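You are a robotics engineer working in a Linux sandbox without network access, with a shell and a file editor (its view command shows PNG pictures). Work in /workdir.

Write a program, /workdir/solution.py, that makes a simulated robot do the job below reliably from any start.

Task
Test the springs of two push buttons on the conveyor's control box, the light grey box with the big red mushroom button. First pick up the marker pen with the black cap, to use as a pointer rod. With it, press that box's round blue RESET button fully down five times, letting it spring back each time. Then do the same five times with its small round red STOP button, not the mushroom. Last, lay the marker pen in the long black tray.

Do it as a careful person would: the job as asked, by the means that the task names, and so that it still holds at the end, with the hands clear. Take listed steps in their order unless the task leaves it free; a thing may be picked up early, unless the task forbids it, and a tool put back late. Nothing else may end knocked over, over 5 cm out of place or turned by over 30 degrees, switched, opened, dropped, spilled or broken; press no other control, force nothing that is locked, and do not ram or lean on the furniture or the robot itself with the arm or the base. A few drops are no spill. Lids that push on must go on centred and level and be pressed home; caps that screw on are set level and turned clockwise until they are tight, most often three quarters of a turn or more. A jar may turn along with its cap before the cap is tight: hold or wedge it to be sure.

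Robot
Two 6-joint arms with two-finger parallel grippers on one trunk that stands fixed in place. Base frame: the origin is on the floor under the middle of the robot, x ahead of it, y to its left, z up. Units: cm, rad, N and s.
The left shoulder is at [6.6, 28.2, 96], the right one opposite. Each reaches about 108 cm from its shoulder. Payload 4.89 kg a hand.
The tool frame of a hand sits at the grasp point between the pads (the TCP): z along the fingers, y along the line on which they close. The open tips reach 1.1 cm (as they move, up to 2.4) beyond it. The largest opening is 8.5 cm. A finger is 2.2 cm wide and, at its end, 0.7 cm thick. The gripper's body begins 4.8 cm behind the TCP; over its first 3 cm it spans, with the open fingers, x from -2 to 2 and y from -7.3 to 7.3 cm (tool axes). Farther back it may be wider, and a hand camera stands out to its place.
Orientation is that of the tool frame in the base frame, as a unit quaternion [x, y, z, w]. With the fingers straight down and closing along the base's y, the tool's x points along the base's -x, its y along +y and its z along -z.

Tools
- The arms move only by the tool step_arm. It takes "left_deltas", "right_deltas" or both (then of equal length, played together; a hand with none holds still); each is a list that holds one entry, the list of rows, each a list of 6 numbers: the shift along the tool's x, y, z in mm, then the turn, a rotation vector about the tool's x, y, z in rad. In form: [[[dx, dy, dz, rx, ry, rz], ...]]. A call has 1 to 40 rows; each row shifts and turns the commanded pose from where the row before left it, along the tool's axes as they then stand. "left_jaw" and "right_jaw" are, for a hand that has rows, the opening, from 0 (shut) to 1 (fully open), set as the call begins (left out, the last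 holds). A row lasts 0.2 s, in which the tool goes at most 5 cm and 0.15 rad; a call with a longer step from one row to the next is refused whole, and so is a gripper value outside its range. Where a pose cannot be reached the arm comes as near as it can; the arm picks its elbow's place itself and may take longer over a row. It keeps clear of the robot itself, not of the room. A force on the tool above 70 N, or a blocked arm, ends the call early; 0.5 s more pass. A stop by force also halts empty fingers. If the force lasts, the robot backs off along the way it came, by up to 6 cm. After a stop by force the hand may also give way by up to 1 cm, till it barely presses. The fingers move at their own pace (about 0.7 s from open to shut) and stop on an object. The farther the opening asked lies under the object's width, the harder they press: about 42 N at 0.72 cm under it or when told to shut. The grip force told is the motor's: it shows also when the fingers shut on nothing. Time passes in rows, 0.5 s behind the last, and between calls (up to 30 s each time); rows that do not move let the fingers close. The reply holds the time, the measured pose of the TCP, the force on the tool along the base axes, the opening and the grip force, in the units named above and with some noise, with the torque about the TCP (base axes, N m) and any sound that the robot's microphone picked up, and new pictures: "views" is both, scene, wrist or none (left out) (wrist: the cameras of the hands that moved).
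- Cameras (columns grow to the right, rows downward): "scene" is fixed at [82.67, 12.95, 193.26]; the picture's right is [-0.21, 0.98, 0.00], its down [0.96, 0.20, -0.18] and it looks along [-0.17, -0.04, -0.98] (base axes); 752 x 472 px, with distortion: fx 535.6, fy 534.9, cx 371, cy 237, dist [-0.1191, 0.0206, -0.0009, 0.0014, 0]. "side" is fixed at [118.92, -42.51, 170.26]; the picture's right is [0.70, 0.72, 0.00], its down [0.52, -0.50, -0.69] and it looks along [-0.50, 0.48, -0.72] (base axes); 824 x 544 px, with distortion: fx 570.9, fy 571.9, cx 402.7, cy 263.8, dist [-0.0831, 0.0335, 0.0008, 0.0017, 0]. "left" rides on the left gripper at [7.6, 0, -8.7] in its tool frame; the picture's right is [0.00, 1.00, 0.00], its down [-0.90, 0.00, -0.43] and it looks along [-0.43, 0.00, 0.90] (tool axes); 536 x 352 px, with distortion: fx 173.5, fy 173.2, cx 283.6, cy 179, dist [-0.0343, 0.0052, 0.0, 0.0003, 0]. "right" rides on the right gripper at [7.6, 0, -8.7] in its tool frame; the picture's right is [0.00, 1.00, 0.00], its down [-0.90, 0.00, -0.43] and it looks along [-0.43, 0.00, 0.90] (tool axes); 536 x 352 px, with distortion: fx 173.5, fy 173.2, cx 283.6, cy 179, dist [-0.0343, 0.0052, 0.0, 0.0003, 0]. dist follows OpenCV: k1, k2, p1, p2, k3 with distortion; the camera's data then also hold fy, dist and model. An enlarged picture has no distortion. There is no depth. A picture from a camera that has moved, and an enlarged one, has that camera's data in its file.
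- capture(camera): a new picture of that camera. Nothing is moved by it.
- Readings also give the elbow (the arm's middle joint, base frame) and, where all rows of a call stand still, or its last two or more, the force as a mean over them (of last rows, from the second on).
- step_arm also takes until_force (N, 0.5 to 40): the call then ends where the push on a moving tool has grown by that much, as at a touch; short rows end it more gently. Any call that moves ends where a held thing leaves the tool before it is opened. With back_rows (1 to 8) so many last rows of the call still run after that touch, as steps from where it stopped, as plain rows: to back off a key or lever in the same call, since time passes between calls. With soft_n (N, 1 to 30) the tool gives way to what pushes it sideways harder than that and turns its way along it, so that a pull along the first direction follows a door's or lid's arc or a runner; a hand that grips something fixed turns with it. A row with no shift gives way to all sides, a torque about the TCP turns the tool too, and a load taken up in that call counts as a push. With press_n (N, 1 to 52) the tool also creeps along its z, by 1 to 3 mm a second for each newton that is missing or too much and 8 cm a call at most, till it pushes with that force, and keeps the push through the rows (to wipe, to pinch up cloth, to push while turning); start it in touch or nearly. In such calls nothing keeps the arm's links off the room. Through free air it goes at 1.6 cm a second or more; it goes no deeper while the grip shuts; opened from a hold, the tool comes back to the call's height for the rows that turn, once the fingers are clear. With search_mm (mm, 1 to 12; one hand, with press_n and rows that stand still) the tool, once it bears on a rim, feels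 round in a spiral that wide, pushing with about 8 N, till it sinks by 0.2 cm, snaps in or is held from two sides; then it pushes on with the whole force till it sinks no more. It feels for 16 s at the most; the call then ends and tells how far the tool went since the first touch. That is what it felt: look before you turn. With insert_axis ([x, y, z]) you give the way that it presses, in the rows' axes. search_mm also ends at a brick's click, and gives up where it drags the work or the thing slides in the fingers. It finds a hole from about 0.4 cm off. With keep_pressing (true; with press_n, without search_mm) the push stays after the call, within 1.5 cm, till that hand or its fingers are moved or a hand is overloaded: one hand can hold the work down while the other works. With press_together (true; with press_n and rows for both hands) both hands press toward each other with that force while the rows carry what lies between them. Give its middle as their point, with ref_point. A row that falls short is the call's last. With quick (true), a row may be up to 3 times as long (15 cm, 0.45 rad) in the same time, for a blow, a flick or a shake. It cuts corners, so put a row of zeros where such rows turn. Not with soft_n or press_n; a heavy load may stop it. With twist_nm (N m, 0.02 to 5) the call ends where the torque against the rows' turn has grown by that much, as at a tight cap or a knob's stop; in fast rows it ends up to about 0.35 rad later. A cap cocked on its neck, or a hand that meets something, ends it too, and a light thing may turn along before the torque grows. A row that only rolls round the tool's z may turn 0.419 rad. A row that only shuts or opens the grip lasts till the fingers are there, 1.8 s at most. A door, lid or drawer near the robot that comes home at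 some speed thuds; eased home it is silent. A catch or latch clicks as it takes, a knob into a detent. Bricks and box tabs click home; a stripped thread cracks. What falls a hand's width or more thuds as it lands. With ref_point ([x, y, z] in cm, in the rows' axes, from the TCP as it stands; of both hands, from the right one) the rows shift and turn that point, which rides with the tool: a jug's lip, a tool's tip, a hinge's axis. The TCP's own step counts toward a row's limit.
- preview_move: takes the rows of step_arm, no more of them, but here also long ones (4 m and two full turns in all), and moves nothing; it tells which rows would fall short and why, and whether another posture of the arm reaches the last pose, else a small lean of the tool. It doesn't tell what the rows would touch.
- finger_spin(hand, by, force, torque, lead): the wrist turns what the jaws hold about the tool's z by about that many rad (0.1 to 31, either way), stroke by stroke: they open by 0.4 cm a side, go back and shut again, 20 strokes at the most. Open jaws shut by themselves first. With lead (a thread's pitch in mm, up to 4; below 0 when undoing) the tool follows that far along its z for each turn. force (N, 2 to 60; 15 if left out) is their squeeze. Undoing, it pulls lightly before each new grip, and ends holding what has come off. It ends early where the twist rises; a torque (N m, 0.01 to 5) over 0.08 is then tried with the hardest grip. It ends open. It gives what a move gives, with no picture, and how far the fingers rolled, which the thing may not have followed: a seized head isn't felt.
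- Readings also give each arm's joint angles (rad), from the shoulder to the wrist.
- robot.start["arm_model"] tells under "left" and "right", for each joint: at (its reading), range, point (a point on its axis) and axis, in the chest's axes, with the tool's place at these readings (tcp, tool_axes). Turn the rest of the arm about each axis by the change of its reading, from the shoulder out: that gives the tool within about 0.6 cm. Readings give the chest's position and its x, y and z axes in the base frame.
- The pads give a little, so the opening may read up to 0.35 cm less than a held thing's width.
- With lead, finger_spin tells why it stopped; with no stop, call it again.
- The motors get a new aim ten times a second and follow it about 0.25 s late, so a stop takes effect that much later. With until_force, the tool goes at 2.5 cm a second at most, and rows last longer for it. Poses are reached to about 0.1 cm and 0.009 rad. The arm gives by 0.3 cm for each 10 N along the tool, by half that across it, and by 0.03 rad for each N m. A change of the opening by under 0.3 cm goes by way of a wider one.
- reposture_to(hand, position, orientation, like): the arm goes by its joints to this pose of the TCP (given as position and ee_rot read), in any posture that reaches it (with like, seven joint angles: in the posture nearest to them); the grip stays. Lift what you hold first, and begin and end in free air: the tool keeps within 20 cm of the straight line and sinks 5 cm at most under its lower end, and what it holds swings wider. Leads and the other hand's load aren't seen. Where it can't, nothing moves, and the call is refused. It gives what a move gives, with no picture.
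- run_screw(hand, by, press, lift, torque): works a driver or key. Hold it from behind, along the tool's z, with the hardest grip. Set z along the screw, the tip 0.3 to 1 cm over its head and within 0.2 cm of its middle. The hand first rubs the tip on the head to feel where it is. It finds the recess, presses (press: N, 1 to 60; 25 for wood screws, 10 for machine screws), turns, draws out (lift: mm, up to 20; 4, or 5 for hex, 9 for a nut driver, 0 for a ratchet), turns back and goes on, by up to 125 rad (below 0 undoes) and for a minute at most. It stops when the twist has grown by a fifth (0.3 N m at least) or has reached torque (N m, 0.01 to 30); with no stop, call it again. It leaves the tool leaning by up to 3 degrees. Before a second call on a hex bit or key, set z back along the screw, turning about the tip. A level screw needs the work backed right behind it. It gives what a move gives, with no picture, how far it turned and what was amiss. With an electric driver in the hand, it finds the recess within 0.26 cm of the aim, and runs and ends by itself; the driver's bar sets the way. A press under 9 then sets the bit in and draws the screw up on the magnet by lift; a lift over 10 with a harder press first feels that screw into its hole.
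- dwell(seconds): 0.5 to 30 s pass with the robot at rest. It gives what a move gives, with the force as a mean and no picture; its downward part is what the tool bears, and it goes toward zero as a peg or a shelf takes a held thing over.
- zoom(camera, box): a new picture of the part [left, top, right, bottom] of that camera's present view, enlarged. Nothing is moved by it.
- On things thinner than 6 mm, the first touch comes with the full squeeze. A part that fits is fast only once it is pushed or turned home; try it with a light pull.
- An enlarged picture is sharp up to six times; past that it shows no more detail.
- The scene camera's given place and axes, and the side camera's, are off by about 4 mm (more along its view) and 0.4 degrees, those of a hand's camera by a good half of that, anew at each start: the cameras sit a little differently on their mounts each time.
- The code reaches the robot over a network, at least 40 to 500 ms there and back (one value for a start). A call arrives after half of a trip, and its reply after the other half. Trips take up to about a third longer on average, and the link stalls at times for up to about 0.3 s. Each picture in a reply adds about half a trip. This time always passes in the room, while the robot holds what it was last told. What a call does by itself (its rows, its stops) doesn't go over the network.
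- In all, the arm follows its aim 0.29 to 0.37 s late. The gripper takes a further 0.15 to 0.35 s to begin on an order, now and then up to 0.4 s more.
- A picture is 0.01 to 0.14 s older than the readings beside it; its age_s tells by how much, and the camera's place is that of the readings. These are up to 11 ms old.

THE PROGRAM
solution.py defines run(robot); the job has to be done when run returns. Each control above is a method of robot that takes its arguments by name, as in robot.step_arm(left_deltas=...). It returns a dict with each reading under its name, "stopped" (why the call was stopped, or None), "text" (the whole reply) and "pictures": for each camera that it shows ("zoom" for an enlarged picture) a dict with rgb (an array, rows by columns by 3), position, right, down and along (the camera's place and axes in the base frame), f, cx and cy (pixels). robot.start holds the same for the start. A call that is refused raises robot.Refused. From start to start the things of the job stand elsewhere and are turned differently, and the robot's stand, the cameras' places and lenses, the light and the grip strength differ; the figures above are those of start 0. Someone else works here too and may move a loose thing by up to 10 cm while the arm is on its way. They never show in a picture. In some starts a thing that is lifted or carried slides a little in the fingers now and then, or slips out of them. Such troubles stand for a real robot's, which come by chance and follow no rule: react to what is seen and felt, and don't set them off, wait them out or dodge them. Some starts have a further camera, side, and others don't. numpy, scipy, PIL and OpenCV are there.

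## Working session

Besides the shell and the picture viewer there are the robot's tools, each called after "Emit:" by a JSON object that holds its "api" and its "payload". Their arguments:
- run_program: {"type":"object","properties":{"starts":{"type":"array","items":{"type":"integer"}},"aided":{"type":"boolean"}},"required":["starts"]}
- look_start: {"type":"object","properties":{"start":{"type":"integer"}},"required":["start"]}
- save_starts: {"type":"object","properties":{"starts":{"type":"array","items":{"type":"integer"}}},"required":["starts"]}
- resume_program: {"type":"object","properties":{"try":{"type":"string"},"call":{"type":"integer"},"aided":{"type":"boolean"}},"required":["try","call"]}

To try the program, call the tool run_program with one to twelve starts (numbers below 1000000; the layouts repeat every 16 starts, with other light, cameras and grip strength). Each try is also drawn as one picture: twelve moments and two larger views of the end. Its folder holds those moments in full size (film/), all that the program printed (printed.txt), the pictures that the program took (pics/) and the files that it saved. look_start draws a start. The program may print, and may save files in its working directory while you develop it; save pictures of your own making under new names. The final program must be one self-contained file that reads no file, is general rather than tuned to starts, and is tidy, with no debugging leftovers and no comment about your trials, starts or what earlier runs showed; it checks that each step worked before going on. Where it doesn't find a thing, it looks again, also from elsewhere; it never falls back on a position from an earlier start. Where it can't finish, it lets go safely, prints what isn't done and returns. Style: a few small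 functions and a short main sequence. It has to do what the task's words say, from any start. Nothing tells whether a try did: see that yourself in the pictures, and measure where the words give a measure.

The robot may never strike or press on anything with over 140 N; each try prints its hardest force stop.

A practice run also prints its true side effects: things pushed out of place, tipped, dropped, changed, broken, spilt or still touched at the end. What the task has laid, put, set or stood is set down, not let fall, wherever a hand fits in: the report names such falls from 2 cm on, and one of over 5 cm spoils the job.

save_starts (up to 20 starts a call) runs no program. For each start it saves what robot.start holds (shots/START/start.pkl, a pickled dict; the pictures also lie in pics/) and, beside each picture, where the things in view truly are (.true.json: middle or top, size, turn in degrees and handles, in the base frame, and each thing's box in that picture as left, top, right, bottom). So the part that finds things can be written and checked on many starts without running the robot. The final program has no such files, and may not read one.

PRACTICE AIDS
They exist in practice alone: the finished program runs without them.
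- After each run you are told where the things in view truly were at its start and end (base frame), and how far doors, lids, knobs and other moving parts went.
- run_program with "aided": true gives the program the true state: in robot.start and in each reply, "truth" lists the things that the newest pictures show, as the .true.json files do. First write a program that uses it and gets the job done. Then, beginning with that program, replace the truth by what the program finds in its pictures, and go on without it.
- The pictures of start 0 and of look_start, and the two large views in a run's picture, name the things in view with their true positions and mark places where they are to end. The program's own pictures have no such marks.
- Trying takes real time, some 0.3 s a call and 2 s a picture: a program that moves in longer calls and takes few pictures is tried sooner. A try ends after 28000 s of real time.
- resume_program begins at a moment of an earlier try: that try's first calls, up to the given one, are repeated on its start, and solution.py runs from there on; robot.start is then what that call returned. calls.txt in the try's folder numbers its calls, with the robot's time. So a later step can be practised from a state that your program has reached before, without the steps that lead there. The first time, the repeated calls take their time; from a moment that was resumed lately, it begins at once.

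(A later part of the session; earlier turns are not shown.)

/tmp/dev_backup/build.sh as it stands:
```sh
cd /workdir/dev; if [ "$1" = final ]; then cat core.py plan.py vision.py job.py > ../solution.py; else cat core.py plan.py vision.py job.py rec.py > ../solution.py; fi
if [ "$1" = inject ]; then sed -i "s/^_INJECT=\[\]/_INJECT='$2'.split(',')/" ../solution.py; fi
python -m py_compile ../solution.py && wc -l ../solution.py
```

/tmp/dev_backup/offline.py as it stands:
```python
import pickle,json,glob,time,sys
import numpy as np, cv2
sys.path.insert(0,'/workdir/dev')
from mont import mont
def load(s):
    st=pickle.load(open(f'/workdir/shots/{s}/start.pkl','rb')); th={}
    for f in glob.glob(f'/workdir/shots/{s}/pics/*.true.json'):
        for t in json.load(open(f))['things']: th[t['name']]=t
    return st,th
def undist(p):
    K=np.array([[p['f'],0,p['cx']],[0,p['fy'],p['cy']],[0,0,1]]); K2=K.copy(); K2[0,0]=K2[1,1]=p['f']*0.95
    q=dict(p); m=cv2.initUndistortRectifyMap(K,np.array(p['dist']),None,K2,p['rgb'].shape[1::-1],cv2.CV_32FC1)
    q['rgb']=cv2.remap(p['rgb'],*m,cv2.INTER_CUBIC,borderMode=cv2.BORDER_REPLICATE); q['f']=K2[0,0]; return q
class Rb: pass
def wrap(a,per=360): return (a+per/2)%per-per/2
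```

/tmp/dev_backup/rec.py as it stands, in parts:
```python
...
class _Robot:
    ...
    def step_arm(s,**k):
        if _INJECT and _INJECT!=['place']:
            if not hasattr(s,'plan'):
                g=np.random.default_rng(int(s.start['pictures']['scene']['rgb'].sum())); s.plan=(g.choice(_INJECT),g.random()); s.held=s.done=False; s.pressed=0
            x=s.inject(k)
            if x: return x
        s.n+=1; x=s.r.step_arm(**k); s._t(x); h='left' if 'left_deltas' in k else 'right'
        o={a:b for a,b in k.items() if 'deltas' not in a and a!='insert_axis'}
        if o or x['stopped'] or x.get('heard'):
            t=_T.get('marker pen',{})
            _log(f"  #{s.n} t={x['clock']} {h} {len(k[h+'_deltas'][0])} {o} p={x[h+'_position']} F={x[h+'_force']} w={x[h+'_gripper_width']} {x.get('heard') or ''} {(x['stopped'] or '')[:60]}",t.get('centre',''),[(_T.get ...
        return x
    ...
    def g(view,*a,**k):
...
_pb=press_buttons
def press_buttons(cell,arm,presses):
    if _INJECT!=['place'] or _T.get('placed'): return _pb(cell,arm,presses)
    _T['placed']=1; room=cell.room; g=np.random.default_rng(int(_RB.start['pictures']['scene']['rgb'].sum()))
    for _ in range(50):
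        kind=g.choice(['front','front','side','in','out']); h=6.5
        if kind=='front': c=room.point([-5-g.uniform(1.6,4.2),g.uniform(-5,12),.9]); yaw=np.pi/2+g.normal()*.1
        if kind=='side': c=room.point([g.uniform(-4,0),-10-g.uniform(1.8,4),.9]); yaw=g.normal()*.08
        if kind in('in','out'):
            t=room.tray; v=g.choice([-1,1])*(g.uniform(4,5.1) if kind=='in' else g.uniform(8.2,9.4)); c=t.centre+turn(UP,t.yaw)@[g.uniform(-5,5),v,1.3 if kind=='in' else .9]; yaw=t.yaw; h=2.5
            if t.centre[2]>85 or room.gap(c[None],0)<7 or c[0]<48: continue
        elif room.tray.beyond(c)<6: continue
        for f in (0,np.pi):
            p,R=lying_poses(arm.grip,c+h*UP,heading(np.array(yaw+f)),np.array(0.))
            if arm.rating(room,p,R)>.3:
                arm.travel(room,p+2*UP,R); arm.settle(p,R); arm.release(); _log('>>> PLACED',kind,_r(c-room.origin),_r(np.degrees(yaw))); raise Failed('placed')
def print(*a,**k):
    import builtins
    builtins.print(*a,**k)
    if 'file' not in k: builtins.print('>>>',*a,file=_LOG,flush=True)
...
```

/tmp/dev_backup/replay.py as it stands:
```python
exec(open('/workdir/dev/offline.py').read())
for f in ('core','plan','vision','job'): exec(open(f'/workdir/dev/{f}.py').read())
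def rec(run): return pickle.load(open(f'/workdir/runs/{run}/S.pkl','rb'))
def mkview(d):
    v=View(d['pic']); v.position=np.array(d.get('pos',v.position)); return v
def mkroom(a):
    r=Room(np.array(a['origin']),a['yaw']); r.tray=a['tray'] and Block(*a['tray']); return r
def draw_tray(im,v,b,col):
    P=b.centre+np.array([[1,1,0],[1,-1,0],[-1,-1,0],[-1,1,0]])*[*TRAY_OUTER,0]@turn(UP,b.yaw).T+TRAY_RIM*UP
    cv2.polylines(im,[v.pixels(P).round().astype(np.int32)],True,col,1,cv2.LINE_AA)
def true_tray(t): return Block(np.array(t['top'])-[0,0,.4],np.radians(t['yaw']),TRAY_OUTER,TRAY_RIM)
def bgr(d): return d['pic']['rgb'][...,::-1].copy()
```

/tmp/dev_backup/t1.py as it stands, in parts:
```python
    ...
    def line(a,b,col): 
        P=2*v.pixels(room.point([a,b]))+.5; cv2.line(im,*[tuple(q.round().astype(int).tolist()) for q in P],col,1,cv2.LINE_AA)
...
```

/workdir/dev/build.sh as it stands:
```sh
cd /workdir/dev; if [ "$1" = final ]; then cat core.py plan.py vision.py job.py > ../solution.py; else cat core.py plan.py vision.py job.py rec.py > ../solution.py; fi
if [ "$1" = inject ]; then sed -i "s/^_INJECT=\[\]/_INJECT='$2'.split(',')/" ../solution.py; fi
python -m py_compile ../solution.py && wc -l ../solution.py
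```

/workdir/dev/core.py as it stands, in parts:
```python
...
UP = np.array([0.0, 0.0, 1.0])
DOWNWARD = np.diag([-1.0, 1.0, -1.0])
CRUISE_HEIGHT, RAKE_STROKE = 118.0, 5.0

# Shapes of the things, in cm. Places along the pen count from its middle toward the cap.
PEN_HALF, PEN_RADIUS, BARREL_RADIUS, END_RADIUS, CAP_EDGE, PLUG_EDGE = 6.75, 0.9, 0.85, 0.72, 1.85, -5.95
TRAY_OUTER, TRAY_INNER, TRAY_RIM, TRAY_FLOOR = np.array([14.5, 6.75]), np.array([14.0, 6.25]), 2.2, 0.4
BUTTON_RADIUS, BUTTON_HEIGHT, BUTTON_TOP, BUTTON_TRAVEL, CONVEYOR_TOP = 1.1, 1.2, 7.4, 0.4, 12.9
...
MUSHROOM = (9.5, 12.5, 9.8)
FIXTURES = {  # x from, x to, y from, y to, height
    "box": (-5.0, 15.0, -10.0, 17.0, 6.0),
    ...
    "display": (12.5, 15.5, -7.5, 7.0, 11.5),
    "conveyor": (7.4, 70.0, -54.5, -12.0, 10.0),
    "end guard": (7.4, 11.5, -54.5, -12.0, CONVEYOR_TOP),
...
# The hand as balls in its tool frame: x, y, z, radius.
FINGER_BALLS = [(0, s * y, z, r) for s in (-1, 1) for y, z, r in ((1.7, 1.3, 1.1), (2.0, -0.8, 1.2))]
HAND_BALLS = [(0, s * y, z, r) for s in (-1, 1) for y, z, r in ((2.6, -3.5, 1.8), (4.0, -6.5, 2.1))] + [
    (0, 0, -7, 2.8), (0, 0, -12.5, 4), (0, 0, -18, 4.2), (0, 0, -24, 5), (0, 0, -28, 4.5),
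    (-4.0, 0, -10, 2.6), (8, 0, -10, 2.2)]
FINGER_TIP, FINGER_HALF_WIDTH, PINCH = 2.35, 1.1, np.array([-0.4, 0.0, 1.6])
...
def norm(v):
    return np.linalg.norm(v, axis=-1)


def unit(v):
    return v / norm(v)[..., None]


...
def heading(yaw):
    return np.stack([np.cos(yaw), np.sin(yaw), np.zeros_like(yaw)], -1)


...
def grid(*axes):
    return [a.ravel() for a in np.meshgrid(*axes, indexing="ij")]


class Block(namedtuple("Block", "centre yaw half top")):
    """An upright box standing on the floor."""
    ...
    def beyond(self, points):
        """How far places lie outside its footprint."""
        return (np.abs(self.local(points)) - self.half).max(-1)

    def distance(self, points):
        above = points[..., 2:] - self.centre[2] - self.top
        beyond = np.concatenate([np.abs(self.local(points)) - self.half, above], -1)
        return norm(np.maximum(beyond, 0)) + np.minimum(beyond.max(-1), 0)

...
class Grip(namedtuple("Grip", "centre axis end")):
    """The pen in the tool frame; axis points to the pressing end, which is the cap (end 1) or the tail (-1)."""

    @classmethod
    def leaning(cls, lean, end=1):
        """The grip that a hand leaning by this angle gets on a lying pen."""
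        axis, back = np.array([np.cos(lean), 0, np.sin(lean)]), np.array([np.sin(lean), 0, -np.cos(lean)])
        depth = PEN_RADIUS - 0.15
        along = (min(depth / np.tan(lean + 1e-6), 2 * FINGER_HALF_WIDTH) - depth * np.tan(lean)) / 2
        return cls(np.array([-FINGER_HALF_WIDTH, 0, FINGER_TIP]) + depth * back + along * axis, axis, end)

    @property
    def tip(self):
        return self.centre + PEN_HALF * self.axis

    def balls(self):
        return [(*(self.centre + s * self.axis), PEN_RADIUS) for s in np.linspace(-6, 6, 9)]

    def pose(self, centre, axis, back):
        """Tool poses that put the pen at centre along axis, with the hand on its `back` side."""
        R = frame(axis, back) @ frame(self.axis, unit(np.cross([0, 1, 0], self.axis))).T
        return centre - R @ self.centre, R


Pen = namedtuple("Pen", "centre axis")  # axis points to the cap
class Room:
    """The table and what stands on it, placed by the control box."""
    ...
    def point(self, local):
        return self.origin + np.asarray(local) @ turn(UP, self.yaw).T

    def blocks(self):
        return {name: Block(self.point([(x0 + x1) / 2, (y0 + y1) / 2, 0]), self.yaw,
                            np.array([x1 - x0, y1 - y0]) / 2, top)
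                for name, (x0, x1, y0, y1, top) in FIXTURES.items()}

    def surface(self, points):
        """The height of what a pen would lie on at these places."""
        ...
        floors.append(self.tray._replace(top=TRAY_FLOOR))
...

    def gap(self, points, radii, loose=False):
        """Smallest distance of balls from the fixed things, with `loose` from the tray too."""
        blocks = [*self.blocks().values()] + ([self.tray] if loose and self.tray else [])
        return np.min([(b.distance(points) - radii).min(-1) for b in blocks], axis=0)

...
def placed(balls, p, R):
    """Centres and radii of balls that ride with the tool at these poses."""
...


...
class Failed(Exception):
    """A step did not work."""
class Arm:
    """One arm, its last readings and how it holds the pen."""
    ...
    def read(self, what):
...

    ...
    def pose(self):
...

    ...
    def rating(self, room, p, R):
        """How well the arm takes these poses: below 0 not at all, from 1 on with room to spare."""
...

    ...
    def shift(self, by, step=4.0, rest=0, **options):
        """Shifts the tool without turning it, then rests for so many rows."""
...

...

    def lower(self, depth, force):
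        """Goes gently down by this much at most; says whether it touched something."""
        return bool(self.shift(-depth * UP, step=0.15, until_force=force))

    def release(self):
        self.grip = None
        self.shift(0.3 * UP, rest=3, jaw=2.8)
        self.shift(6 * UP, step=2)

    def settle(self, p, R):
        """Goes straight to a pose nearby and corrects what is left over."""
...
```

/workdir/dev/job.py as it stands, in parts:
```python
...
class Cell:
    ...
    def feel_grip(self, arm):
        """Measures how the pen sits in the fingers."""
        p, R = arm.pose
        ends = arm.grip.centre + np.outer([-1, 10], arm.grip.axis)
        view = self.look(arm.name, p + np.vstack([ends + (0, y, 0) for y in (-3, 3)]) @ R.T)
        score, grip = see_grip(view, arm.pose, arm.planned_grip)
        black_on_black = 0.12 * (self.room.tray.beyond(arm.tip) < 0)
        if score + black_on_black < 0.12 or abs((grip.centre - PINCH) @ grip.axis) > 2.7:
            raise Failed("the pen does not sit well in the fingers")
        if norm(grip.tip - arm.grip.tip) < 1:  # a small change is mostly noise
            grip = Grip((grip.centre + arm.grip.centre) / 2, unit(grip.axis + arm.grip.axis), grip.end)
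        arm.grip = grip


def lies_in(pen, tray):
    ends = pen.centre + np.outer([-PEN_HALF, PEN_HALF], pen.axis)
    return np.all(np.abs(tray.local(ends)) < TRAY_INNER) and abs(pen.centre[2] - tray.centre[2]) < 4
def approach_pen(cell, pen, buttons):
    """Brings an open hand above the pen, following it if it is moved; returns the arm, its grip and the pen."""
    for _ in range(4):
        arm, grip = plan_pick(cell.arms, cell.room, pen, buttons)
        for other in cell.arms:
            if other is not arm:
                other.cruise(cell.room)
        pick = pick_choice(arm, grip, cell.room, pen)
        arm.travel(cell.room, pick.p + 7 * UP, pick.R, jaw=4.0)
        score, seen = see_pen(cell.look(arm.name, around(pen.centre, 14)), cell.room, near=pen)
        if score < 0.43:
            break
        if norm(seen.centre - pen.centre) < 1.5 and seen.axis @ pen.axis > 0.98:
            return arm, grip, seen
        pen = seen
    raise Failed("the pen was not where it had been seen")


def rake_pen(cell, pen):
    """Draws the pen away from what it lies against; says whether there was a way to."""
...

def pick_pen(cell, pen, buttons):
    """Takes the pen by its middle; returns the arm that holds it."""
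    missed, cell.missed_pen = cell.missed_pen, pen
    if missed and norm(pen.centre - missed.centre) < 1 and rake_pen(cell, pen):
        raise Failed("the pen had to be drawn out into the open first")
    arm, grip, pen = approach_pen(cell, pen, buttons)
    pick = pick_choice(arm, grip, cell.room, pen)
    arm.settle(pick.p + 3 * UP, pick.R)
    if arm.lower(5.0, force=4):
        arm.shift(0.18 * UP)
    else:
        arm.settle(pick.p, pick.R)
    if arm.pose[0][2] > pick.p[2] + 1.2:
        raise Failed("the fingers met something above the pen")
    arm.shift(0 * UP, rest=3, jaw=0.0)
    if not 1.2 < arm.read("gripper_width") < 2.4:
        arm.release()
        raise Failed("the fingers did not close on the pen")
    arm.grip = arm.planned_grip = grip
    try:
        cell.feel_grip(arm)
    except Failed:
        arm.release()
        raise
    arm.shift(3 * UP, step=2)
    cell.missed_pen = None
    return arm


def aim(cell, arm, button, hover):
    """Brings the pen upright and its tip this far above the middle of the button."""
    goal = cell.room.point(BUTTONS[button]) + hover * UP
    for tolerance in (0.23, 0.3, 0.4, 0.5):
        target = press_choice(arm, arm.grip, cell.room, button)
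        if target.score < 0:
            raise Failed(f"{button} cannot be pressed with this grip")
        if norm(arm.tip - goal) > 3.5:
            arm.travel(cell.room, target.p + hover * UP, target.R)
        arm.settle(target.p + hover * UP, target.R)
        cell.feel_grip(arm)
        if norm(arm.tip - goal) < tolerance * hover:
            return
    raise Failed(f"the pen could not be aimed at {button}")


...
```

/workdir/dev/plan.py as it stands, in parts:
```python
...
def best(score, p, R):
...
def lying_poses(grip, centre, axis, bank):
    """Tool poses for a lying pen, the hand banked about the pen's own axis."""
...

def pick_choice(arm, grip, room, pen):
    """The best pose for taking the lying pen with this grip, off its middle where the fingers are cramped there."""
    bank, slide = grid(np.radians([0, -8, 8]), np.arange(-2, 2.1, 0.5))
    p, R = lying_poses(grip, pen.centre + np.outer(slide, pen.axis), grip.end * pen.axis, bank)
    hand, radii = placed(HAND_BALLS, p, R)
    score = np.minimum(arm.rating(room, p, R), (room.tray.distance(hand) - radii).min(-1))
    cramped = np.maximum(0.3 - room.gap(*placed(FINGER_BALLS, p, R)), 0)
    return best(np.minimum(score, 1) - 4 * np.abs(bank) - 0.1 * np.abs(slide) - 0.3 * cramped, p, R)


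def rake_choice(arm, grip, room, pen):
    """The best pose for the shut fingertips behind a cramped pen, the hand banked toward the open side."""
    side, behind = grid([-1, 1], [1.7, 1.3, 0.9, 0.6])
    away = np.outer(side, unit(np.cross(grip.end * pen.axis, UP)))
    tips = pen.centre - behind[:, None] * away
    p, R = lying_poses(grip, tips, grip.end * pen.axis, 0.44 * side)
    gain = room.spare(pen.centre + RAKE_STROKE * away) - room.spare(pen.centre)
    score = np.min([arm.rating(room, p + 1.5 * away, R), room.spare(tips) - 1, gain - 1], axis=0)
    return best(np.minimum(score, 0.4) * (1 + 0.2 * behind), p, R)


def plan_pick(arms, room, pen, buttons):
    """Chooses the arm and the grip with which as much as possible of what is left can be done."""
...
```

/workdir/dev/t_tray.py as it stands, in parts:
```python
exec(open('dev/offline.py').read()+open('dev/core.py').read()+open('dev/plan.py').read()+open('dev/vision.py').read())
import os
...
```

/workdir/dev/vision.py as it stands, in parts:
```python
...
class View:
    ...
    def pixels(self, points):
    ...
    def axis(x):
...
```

```bash
cd /workdir; python - <<'E'
def sub(p,pairs):
    s=open(p).read()
    for a,b in pairs:
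        assert s.count(a)==1,(p,a,s.count(a))
        s=s.replace(a,b)
    open(p,'w').write(s)
s=open('dev/core.py').read()
i=s.index('FIXTURES = {'); j=s.index('    "conveyor": (')
s=s[:i]+'''CONTROLS = {  # x from, x to, y from, y to, height
    "stop": (-1.1, 1.1, -1.1, 1.1, BUTTON_TOP),
    "start": (-1.1, 1.1, 4.4, 6.6, BUTTON_TOP),
    "reset": (6.1, 8.3, -1.1, 1.1, BUTTON_TOP),
    "lamp": (-0.5, 0.5, 2.2, 3.3, 6.5),
    "direction toggle": (-2.6, 0.7, -6.9, -5.1, 10.4),
    "shuttle toggle": (4.9, 8.2, -6.9, -5.1, 10.4),
    "main switch": (-1.0, 2.0, 10.0, 15.0, 9.2),
    "mushroom": (7.4, 11.6, 10.4, 14.6, 10.0),
    "dial": (5.7, 8.7, 4.0, 7.0, 8.8),
    "display": (12.5, 15.5, -7.5, 7.0, 11.5),
    "tare key": (-3.6, -1.6, 22.5, 24.5, 2.1),
}
FIXTURES = CONTROLS | {
    "box": (-5.0, 15.0, -10.0, 17.0, 6.0),
'''+s[j:]
open('dev/core.py','w').write(s)
sub('dev/core.py',[
("CRUISE_HEIGHT, RAKE_STROKE = 118.0, 5.0\n","CRUISE_HEIGHT, RAKE_STROKE, WIDE_JAW, NARROW_JAW = 118.0, 5.0, 4.0, 2.8\n"),
("FINGER_BALLS = [","PAD_BALLS = list(itertools.product((-0.7, 0, 0.7), (-1.8, -1.2, 1.2, 1.8), (1.95, 1.2, 0.4, -0.6), [0.4]))\nFINGER_BALLS = ["),
("""    def balls(self):
        return [(*(self.centre""","""    @property
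    def central(self):
        return abs((self.centre - PINCH) @ self.axis) < 2.7

    def balls(self):
        return [(*(self.centre"""),
("    def blocks(self):\n","    def blocks(self, shapes=FIXTURES):\n"),
("in FIXTURES.items()}","in shapes.items()}"),
("""    def gap(self, points, radii, loose=False):""","""    def gap(self, points, radii, loose=False, shapes=FIXTURES):"""),
("[*self.blocks().values()] + (","[*self.blocks(shapes).values()] + ("),
("""    def lower(self, depth, force):""","""    def lower(self, depth, force, step=0.15):"""),
("self.shift(-depth * UP, step=0.15, until_force=force)","self.shift(-depth * UP, step=step, until_force=force)"),
("self.shift(0.3 * UP, rest=3, jaw=2.8)","self.shift(0.3 * UP, rest=3, jaw=NARROW_JAW)"),
])
s=open('dev/plan.py').read()
i=s.index('def pick_choice'); j=s.index('def rake_choice')
s=s[:i]+'''def pad_gap(room, pen, p, R):
    """How far the pads stay from the controls, even if they go on down to the surface under the pen."""
    sink = np.clip(pen.centre[2] - PEN_RADIUS - room.surface(pen.centre), 0, 1.7) + 0.3
    return room.gap(*placed(PAD_BALLS, p - sink * UP, R), shapes=CONTROLS)


def pick_choice(arm, grip, room, pen):
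    """The best pose for taking the lying pen with this grip, off its middle where the fingers are cramped there."""
    bank, slide = grid(np.radians([0, -8, 8]), np.arange(-5, 5.1, 0.5))
    p, R = lying_poses(grip, pen.centre + np.outer(slide, pen.axis), grip.end * pen.axis, bank)
    hand, radii = placed(HAND_BALLS, p, R)
    score = np.min([arm.rating(room, p, R), (room.tray.distance(hand) - radii).min(-1),
                    pad_gap(room, pen, p, R) - 0.2], axis=0)
    cramped = np.maximum(0.3 - room.gap(*placed(FINGER_BALLS, p, R)), 0)
    cost = 9 * np.abs(bank) + 0.12 * np.abs(slide) + 2 * (np.abs(slide) > 2) + 0.5 * cramped
    return best(np.minimum(score, 1) / (1 + cost), p, R)


'''+s[j:]
open('dev/plan.py','w').write(s)
sub('dev/job.py',[
('"""Measures how the pen sits in the fingers."""','"""Measures how the pen sits in the fingers; says whether it shows there."""'),
("""        if score + black_on_black < 0.12 or abs((grip.centre - PINCH) @ grip.axis) > 2.7:
            raise Failed("the pen does not sit well in the fingers")
""","""        if score + black_on_black < 0.12:
            return False
"""),
("""        arm.grip = grip


def lies_in""","""        arm.grip = grip
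        return True


def lies_in"""),
("pick.R, jaw=4.0)","pick.R, jaw=WIDE_JAW)"),
("""        if target.score < 0:
            raise Failed(f"{button} cannot""","""        if target.score < 0 or not arm.grip.central:
            raise Failed(f"{button} cannot"""),
("""        cell.feel_grip(arm)
        if norm(arm.tip - goal) < tolerance""","""        if not cell.feel_grip(arm):
            raise Failed("the pen does not sit well in the fingers")
        if arm.grip.central and norm(arm.tip - goal) < tolerance"""),
])
s=open('dev/job.py').read()
i=s.index('def pick_pen'); j=s.index('def aim(')
s=s[:i]+'''def straddle_pen(arm, room, pen, pick):
    """Lowers the open fingers on both sides of the pen; among the controls too lightly to work any of them."""
    arm.settle(pick.p + 3 * UP, pick.R)
    if pad_gap(room, pen, pick.p, pick.R) < 2:
        arm.shift(0 * UP, rest=2, jaw=NARROW_JAW)
        touched = arm.lower(4.5, force=0.7, step=0.06)
    else:
        touched = arm.lower(5.0, force=4)
    if touched:
        arm.shift(0.18 * UP)
    else:
        arm.settle(pick.p, pick.R)
    if arm.pose[0][2] > pick.p[2] + 1.2:
        raise Failed("the fingers met something above the pen")


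def pick_pen(cell, pen, buttons):
    """Takes the pen, by its middle if there is room; returns the arm that holds it."""
    missed, cell.missed_pen = cell.missed_pen, pen
    if missed and norm(pen.centre - missed.centre) < 1 and rake_pen(cell, pen):
        raise Failed("the pen had to be drawn out into the open first")
    arm, grip, pen = approach_pen(cell, pen, buttons)
    pick = pick_choice(arm, grip, cell.room, pen)
    straddle_pen(arm, cell.room, pen, pick)
    arm.shift(0 * UP, rest=3, jaw=0.0)
    arm.grip = arm.planned_grip = grip._replace(centre=(pen.centre - pick.p) @ pick.R)
    if not 1.2 < arm.read("gripper_width") < 2.4 or arm.grip.central and not cell.feel_grip(arm):
        arm.release()
        raise Failed("the fingers did not close on the pen")
    arm.shift(3 * UP, step=2)
    cell.missed_pen = None
    return arm


'''+s[j:]
open('dev/job.py','w').write(s)
E
cat > dev/t16.py <<'E'
exec(open('/workdir/dev/replay.py').read())
import time
class RB: pass
st,_=load(0); rb=RB(); rb.start=st
arms=[Arm(rb,'left'),Arm(rb,'right')]
pens=pickle.load(open('/workdir/dev/onbox.pkl','rb'))[:60]+[(np.array([-3.3,3.8,6.9]),np.radians(-78.5)),(np.array([9.6,4.4,6.9]),np.radians(-92))]
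room=Room(np.array([79.,16,80]),0.); room.tray=Block(np.array([63.6,-16.2,80]),np.radians(79),TRAY_OUTER,TRAY_RIM)
ok=0
for c,yaw in pens:
    pen=Pen(room.origin+c,heading(np.array(yaw))); t=time.time()
    try:
        arm,grip=plan_pick(arms,room,pen,{'RESET','STOP'}); ch=pick_choice(arm,grip,room,pen); ok+=1
        txt=f"{arm.name} lean {np.degrees(np.arcsin(grip.axis[2])):.0f} score {ch.score:.2f} slide {((pen.centre-ch.p)@ch.R-grip.centre)@grip.axis:.1f} padgap {pad_gap(room,pen,ch.p,ch.R):.2f} bank {np.degrees(ch.R[2,1]):.0f}"
    except Failed as e: txt='NO PICK'
    print(c[:2].round(1),round(np.degrees(yaw)),txt,f'{time.time()-t:.1f}s')
print(ok/len(pens))
E
python dev/t16.py
```

```text
[0.1 3.1] 353 right lean 40 score 0.28 slide 4.5 padgap 1.64 bank 0 5.4s
[-3.2 12.4] 310 left lean 20 score 0.81 slide 2.0 padgap 1.24 bank 0 5.3s
[ 3.3 -2.1] 3 left lean 20 score 0.11 slide -1.0 padgap 0.81 bank 8 5.7s
[ 5.7 11.9] 262 left lean 40 score 0.12 slide 5.0 padgap 0.62 bank 0 5.9s
[ 6.7 13.4] 248 left lean 40 score 0.21 slide 5.0 padgap 1.53 bank -8 6.0s
[11. -6.] 264 NO PICK 5.8s
[ 3.8 -8.6] 178 left lean 0 score 0.10 slide -1.0 padgap 0.91 bank 0 5.8s
[ 1.7 -5.5] 80 left lean 40 score 0.21 slide 5.0 padgap 1.84 bank 8 5.8s
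[-3.3 15.1] 194 right lean 47 score 0.89 slide 1.0 padgap 1.42 bank 0 6.0s
[-1.1  7.2] 205 left lean 33 score 0.28 slide -5.0 padgap 2.19 bank 0 5.8s
[-4.1 -7.4] 347 right lean 40 score 0.85 slide 1.5 padgap 1.21 bank 0 5.6s
[11.4 -0.3] 272 NO PICK 5.8s
[2.9 6.5] 90 left lean 20 score 0.16 slide -2.0 padgap 0.43 bank 0 5.3s
[ 2.  -7.9] 230 left lean 40 score 0.29 slide 3.5 padgap 1.41 bank 0 5.5s
[-3.9 -6.7] 76 left lean 20 score 0.70 slide 2.0 padgap 1.07 bank 0 6.0s
[-2.3 -2.9] 151 right lean 20 score 0.76 slide 2.0 padgap 1.14 bank 0 5.7s
[11.5 -5. ] 273 NO PICK 5.5s
[-3.3 -5.2] 259 left lean 20 score 0.25 slide 2.0 padgap 0.51 bank 0 5.7s
[10.   1.5] 95 NO PICK 5.6s
[-3.9 10.4] 342 left lean 33 score 0.80 slide -0.0 padgap 1.00 bank 0 5.5s
[0.7 9.1] 13 right lean 40 score 0.28 slide 5.0 padgap 1.34 bank 0 5.8s
[-3.8 11.5] 85 left lean 40 score 0.36 slide 2.0 padgap 0.65 bank 0 5.5s
[-4.3 -0.8] 335 right lean 40 score 0.99 slide 0.0 padgap 1.19 bank 0 4.8s
[-1.5 14. ] 243 left lean 40 score 0.28 slide 5.0 padgap 1.36 bank 0 4.7s
[-3.6 12. ] 267 left lean 40 score 0.13 slide 5.0 padgap 0.67 bank 0 4.9s
[3.9 9.2] 273 left lean 0 score 0.13 slide -0.5 padgap 0.35 bank 0 4.7s
[ 1.  -7.5] 65 left lean 40 score 0.30 slide 3.0 padgap 1.28 bank 0 4.9s
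[ 1.5 -7.8] 88 left lean 20 score 0.28 slide 1.5 padgap 1.26 bank 8 5.2s
[ 2.2 15.1] 108 left lean 40 score 0.29 slide 3.5 padgap 1.49 bank 0 5.7s
[11.4  0.8] 271 NO PICK 4.6s
[-4.3  7. ] 83 left lean 40 score 0.84 slide -0.0 padgap 1.04 bank 0 4.8s
[ 6.  14.4] 281 left lean 20 score 0.68 slide 2.0 padgap 1.06 bank 0 4.8s
[-2.9 -1.9] 344 right lean 40 score 0.85 slide 1.5 padgap 1.36 bank 0 4.6s
[10.7 -2.7] 82 NO PICK 4.7s
[-3.2  0.6] 311 left lean 40 score 0.81 slide 2.0 padgap 1.56 bank 0 4.4s
[3.2 8. ] 84 left lean 33 score 0.06 slide -0.0 padgap 0.28 bank 0 4.5s
[10.4 -8.6] 109 NO PICK 5.4s
[-1.1  3.2] 174 left lean 33 score 0.28 slide -5.0 padgap 2.96 bank 0 5.8s
[ 5.5 11.4] 263 left lean 20 score 0.08 slide 5.0 padgap 0.49 bank 0 5.7s
[6.8 9.2] 360 left lean 20 score 0.01 slide -3.5 padgap 0.23 bank 0 4.9s
[-1.2 -2.4] 318 left lean 40 score 0.28 slide 5.0 padgap 1.56 bank 0 4.8s
[-2.4 13.3] 231 left lean 40 score 0.29 slide 4.0 padgap 1.50 bank 0 5.0s
[ 1.8 -8.6] 97 left lean 20 score 0.20 slide 0.0 padgap 0.78 bank 8 5.1s
[ 3.1 -0.2] 270 left lean 40 score 0.09 slide -3.0 padgap 0.51 bank 0 4.4s
[ 0.9 -9. ] 77 right lean 47 score 0.70 slide 2.0 padgap 2.24 bank 0 4.6s
[-0.8  2.7] 1 right lean 40 score 0.30 slide 3.0 padgap 1.29 bank 0 5.1s
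[-1.2 15.3] 198 right lean 40 score 0.28 slide 3.5 padgap 1.61 bank 0 5.4s
[ 4.2 -4.9] 264 left lean 40 score 0.30 slide 2.0 padgap 0.57 bank 0 5.5s
[ 4.3 -0.2] 264 left lean 40 score 0.07 slide -2.5 padgap 0.51 bank -8 5.1s
[-2.3 10. ] 260 left lean 40 score 0.06 slide 1.5 padgap 0.34 bank 8 5.6s
[ 2.8 15.9] 92 left lean 40 score 0.81 slide 2.0 padgap 1.42 bank 0 4.8s
[4.9 3. ] 3 right lean 33 score 0.50 slide 1.5 padgap 0.79 bank 0 5.1s
[4.4 1.8] 290 NO PICK 5.7s
[7.4 8.2] 3 left lean 20 score 0.02 slide -4.0 padgap 0.31 bank -8 5.4s
[ 1.3 -7. ] 71 left lean 40 score 0.29 slide 3.5 padgap 1.50 bank 0 4.9s
[10.1 -1.1] 269 NO PICK 4.9s
[-0.7 -3.1] 318 left lean 40 score 0.21 slide 5.0 padgap 0.96 bank 0 5.4s
[2.4 4.7] 86 left lean 40 score 0.01 slide -3.5 padgap 0.24 bank 0 4.9s
[ 0.1 -2. ] 351 right lean 40 score 0.28 slide 4.5 padgap 1.60 bank 0 4.3s
[-2.6 13.9] 57 left lean 40 score 0.29 slide 4.0 padgap 1.28 bank 0 4.6s
[-3.3  3.8] -78 left lean 40 score 0.09 slide 5.0 padgap 1.36 bank -8 5.4s
[9.6 4.4] -92 NO PICK 4.6s
0.8387096774193549
```

```bash
cd /workdir; cat > dev/t17.py <<'E'
exec(open('/workdir/dev/replay.py').read())
S=[d for d in rec('023_start1020') if d['fn']=='see_box' and d['cam']=='left']
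A=[d for d in rec('023_start1020') if d['fn']=='see_pen' and d['cam']=='left'][:1]
o=np.array([74,21,80.])
ims=[]
for d in S+A:
    v=mkview(d); im=cv2.resize(bgr(d),None,fx=2,fy=2,interpolation=cv2.INTER_CUBIC)
    for x,z,col in ((12.5,6,(0,0,255)),(12.5,7,(0,128,255)),(14,9,(0,255,0)),(15.5,11.5,(255,0,0))):
        P=v.pixels(o+np.array([[x,-7.5,z],[x,7,z]]))*2+.5
        cv2.line(im,tuple(P[0].astype(int)),tuple(P[1].astype(int)),col,1,cv2.LINE_AA)
    c=(v.pixels(o+np.array([14,0,8.]))*2).astype(int); x0=int(np.clip(c[0]-250,0,im.shape[1]-500)); ims.append(im[:,x0:x0+500])
    print(v.position-o,x0)
cv2.imwrite('/workdir/dev/o3.png',np.hstack(ims))
E
python dev/t17.py
```

```text
[-6.51 -5.33 35.58] 25
[-6.75  9.64 35.55] 534
[-2.48  0.11 26.07] 0
```

View /workdir/dev/o3.png

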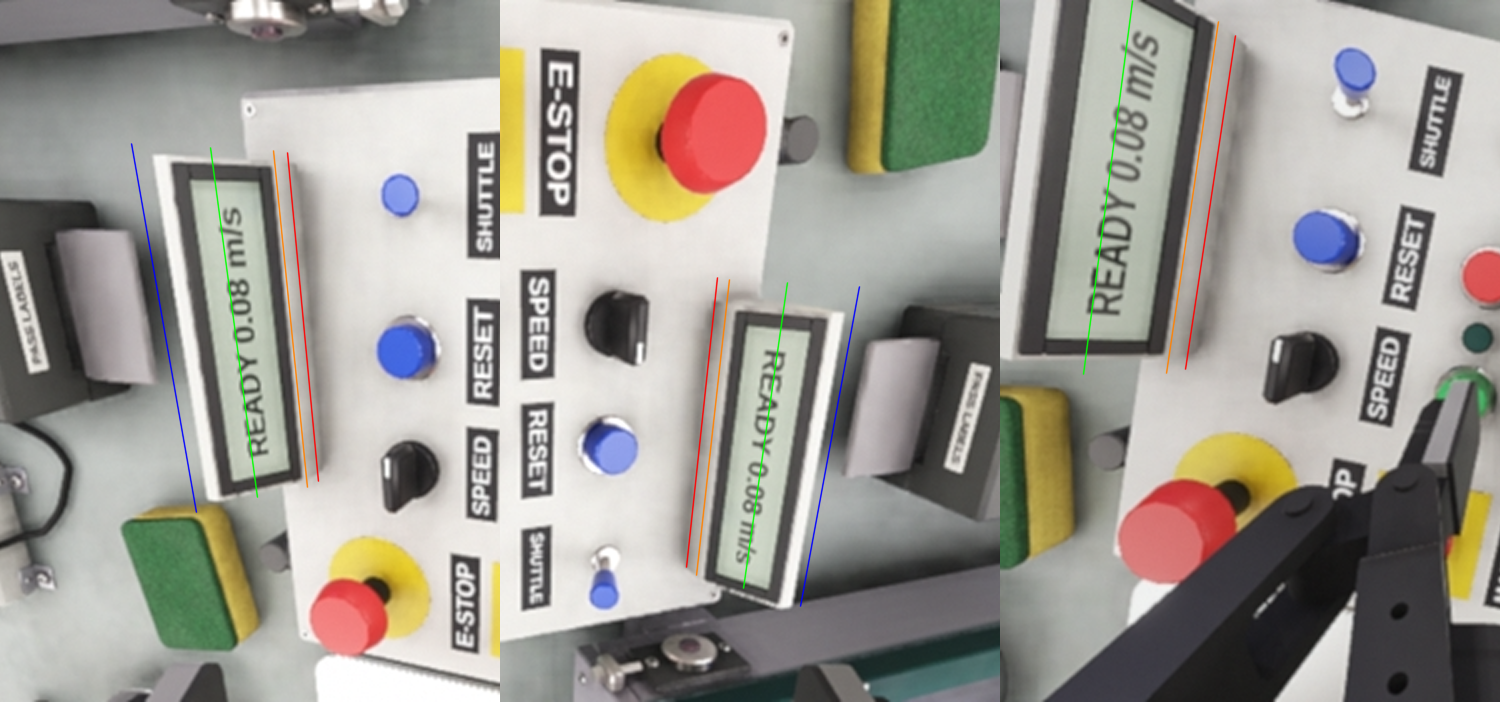

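```bash
cd /workdir; cat > dev/t18.py <<'E'
exec(open('/workdir/dev/replay.py').read())
S=[d for d in rec('023_start1020') if d['fn']=='see_box' and d['cam']=='left']+[d for d in rec('023_start1020') if d['fn']=='see_pen' and d['cam']=='left'][:1]
V=[mkview(d) for d in S]; X0=[25,534,0]; o=np.array([74,21,80.])
def tri(obs):
    A=np.zeros((3,3)); b=np.zeros(3)
    for i,(u,w) in obs.items():
        v=V[i]; px=(np.array([u+X0[i],w])-.5)/2; r=unit(np.array([*(px-v.middle)/v.f,1])@v.axes); M=np.eye(3)-np.outer(r,r); A+=M; b+=M@v.position
    return (np.linalg.solve(A,b)-o).round(1)
print('front top +y',tri({0:(220,494),1:(328,318),2:(20,353)}))
print('front top -y',tri({0:(172,162),1:(282,603)}))
print('back top +y',tri({0:(208,498),1:(343,314)}),'-y',tri({0:(154,157),1:(293,607)}))
print('bezel bottom +y',tri({0:(300,480),1:(236,311),2:(162,354)}))
print('mushroom',tri({0:(346,620),1:(218,133),2:(170,537)}),'shuttle',tri({0:(399,194),1:(103,597),2:(355,66)}),'reset',tri({0:(402,352),1:(113,448),2:(322,236)}))
E
python dev/t18.py
```

```text
front top +y [14.1  5.9 11.4]
front top -y [13.9 -6.9 11.7]
back top +y [14.5  6.1 11.9] -y [14.4 -7.  12. ]
bezel bottom +y [11.8  5.9  8.5]
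mushroom [ 9.3 12.2  9.9] shuttle [ 5.5 -5.8 10.1] reset [ 7.  -0.   7.3]
```

```bash
cd /workdir; python - <<'E'
def sub(p,pairs):
    s=open(p).read()
    for a,b in pairs:
        assert s.count(a)==1,(p,a,s.count(a))
        s=s.replace(a,b)
    open(p,'w').write(s)
sub('dev/core.py',[('''    "display": (12.5, 15.5, -7.5, 7.0, 11.5),
''','''    "display foot": (12.3, 15.0, -7.3, 6.7, 9.3),
    "display head": (13.4, 15.0, -7.3, 6.7, 11.8),
''')])
sub('dev/rec.py',[("if _INJECT!=['place'] or _T.get('placed'): return _pb(cell,arm,presses)","if _INJECT not in (['place'],['onbox']) or _T.get('placed'): return _pb(cell,arm,presses)"),
("if _INJECT and _INJECT!=['place']:","if _INJECT and _INJECT not in (['place'],['onbox']):"),
("""    for _ in range(50):
        kind=g.choice(['front','front','side','in','out']); h=6.5
""","""    for _ in range(50):
        kind=g.choice(['front','front','side','in','out']); h=6.5
        if _INJECT==['onbox']: kind='top'; c=room.point([g.uniform(-3,8),g.uniform(-3,6),6.9]); yaw=g.choice([np.pi/2+g.normal()*.3,g.uniform(0,np.pi)]); h=4.8
"""),
("        elif room.tray.beyond(c)<6: continue","        elif kind!='top' and room.tray.beyond(c)<6: continue")])
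E
sed -i 's/\[:60\]+/[:0]+[(np.array([x,y,6.9]),np.radians(90)) for x in (9.6,10.2,11.4) for y in (-4,0,3)]+/' dev/t16.py; python dev/t16.py; sh dev/build.sh inject onbox
```

```text
[ 9.6 -4. ] 90 left lean 0 score 0.01 slide 5.0 padgap 0.92 bank 8 6.1s
[9.6 0. ] 90 NO PICK 6.0s
[9.6 3. ] 90 NO PICK 6.0s
[10.2 -4. ] 90 NO PICK 6.3s
[10.2  0. ] 90 NO PICK 5.9s
[10.2  3. ] 90 NO PICK 5.8s
[11.4 -4. ] 90 NO PICK 5.8s
[11.4  0. ] 90 NO PICK 6.0s
[11.4  3. ] 90 left lean 20 score 0.01 slide 5.0 padgap 0.24 bank 8 6.1s
[-3.3  3.8] -78 left lean 40 score 0.09 slide 5.0 padgap 1.36 bank -8 6.2s
[9.6 4.4] -92 left lean 0 score 0.02 slide 4.0 padgap 0.34 bank -8 6.2s
0.36363636363636365
1052 ../solution.py
```

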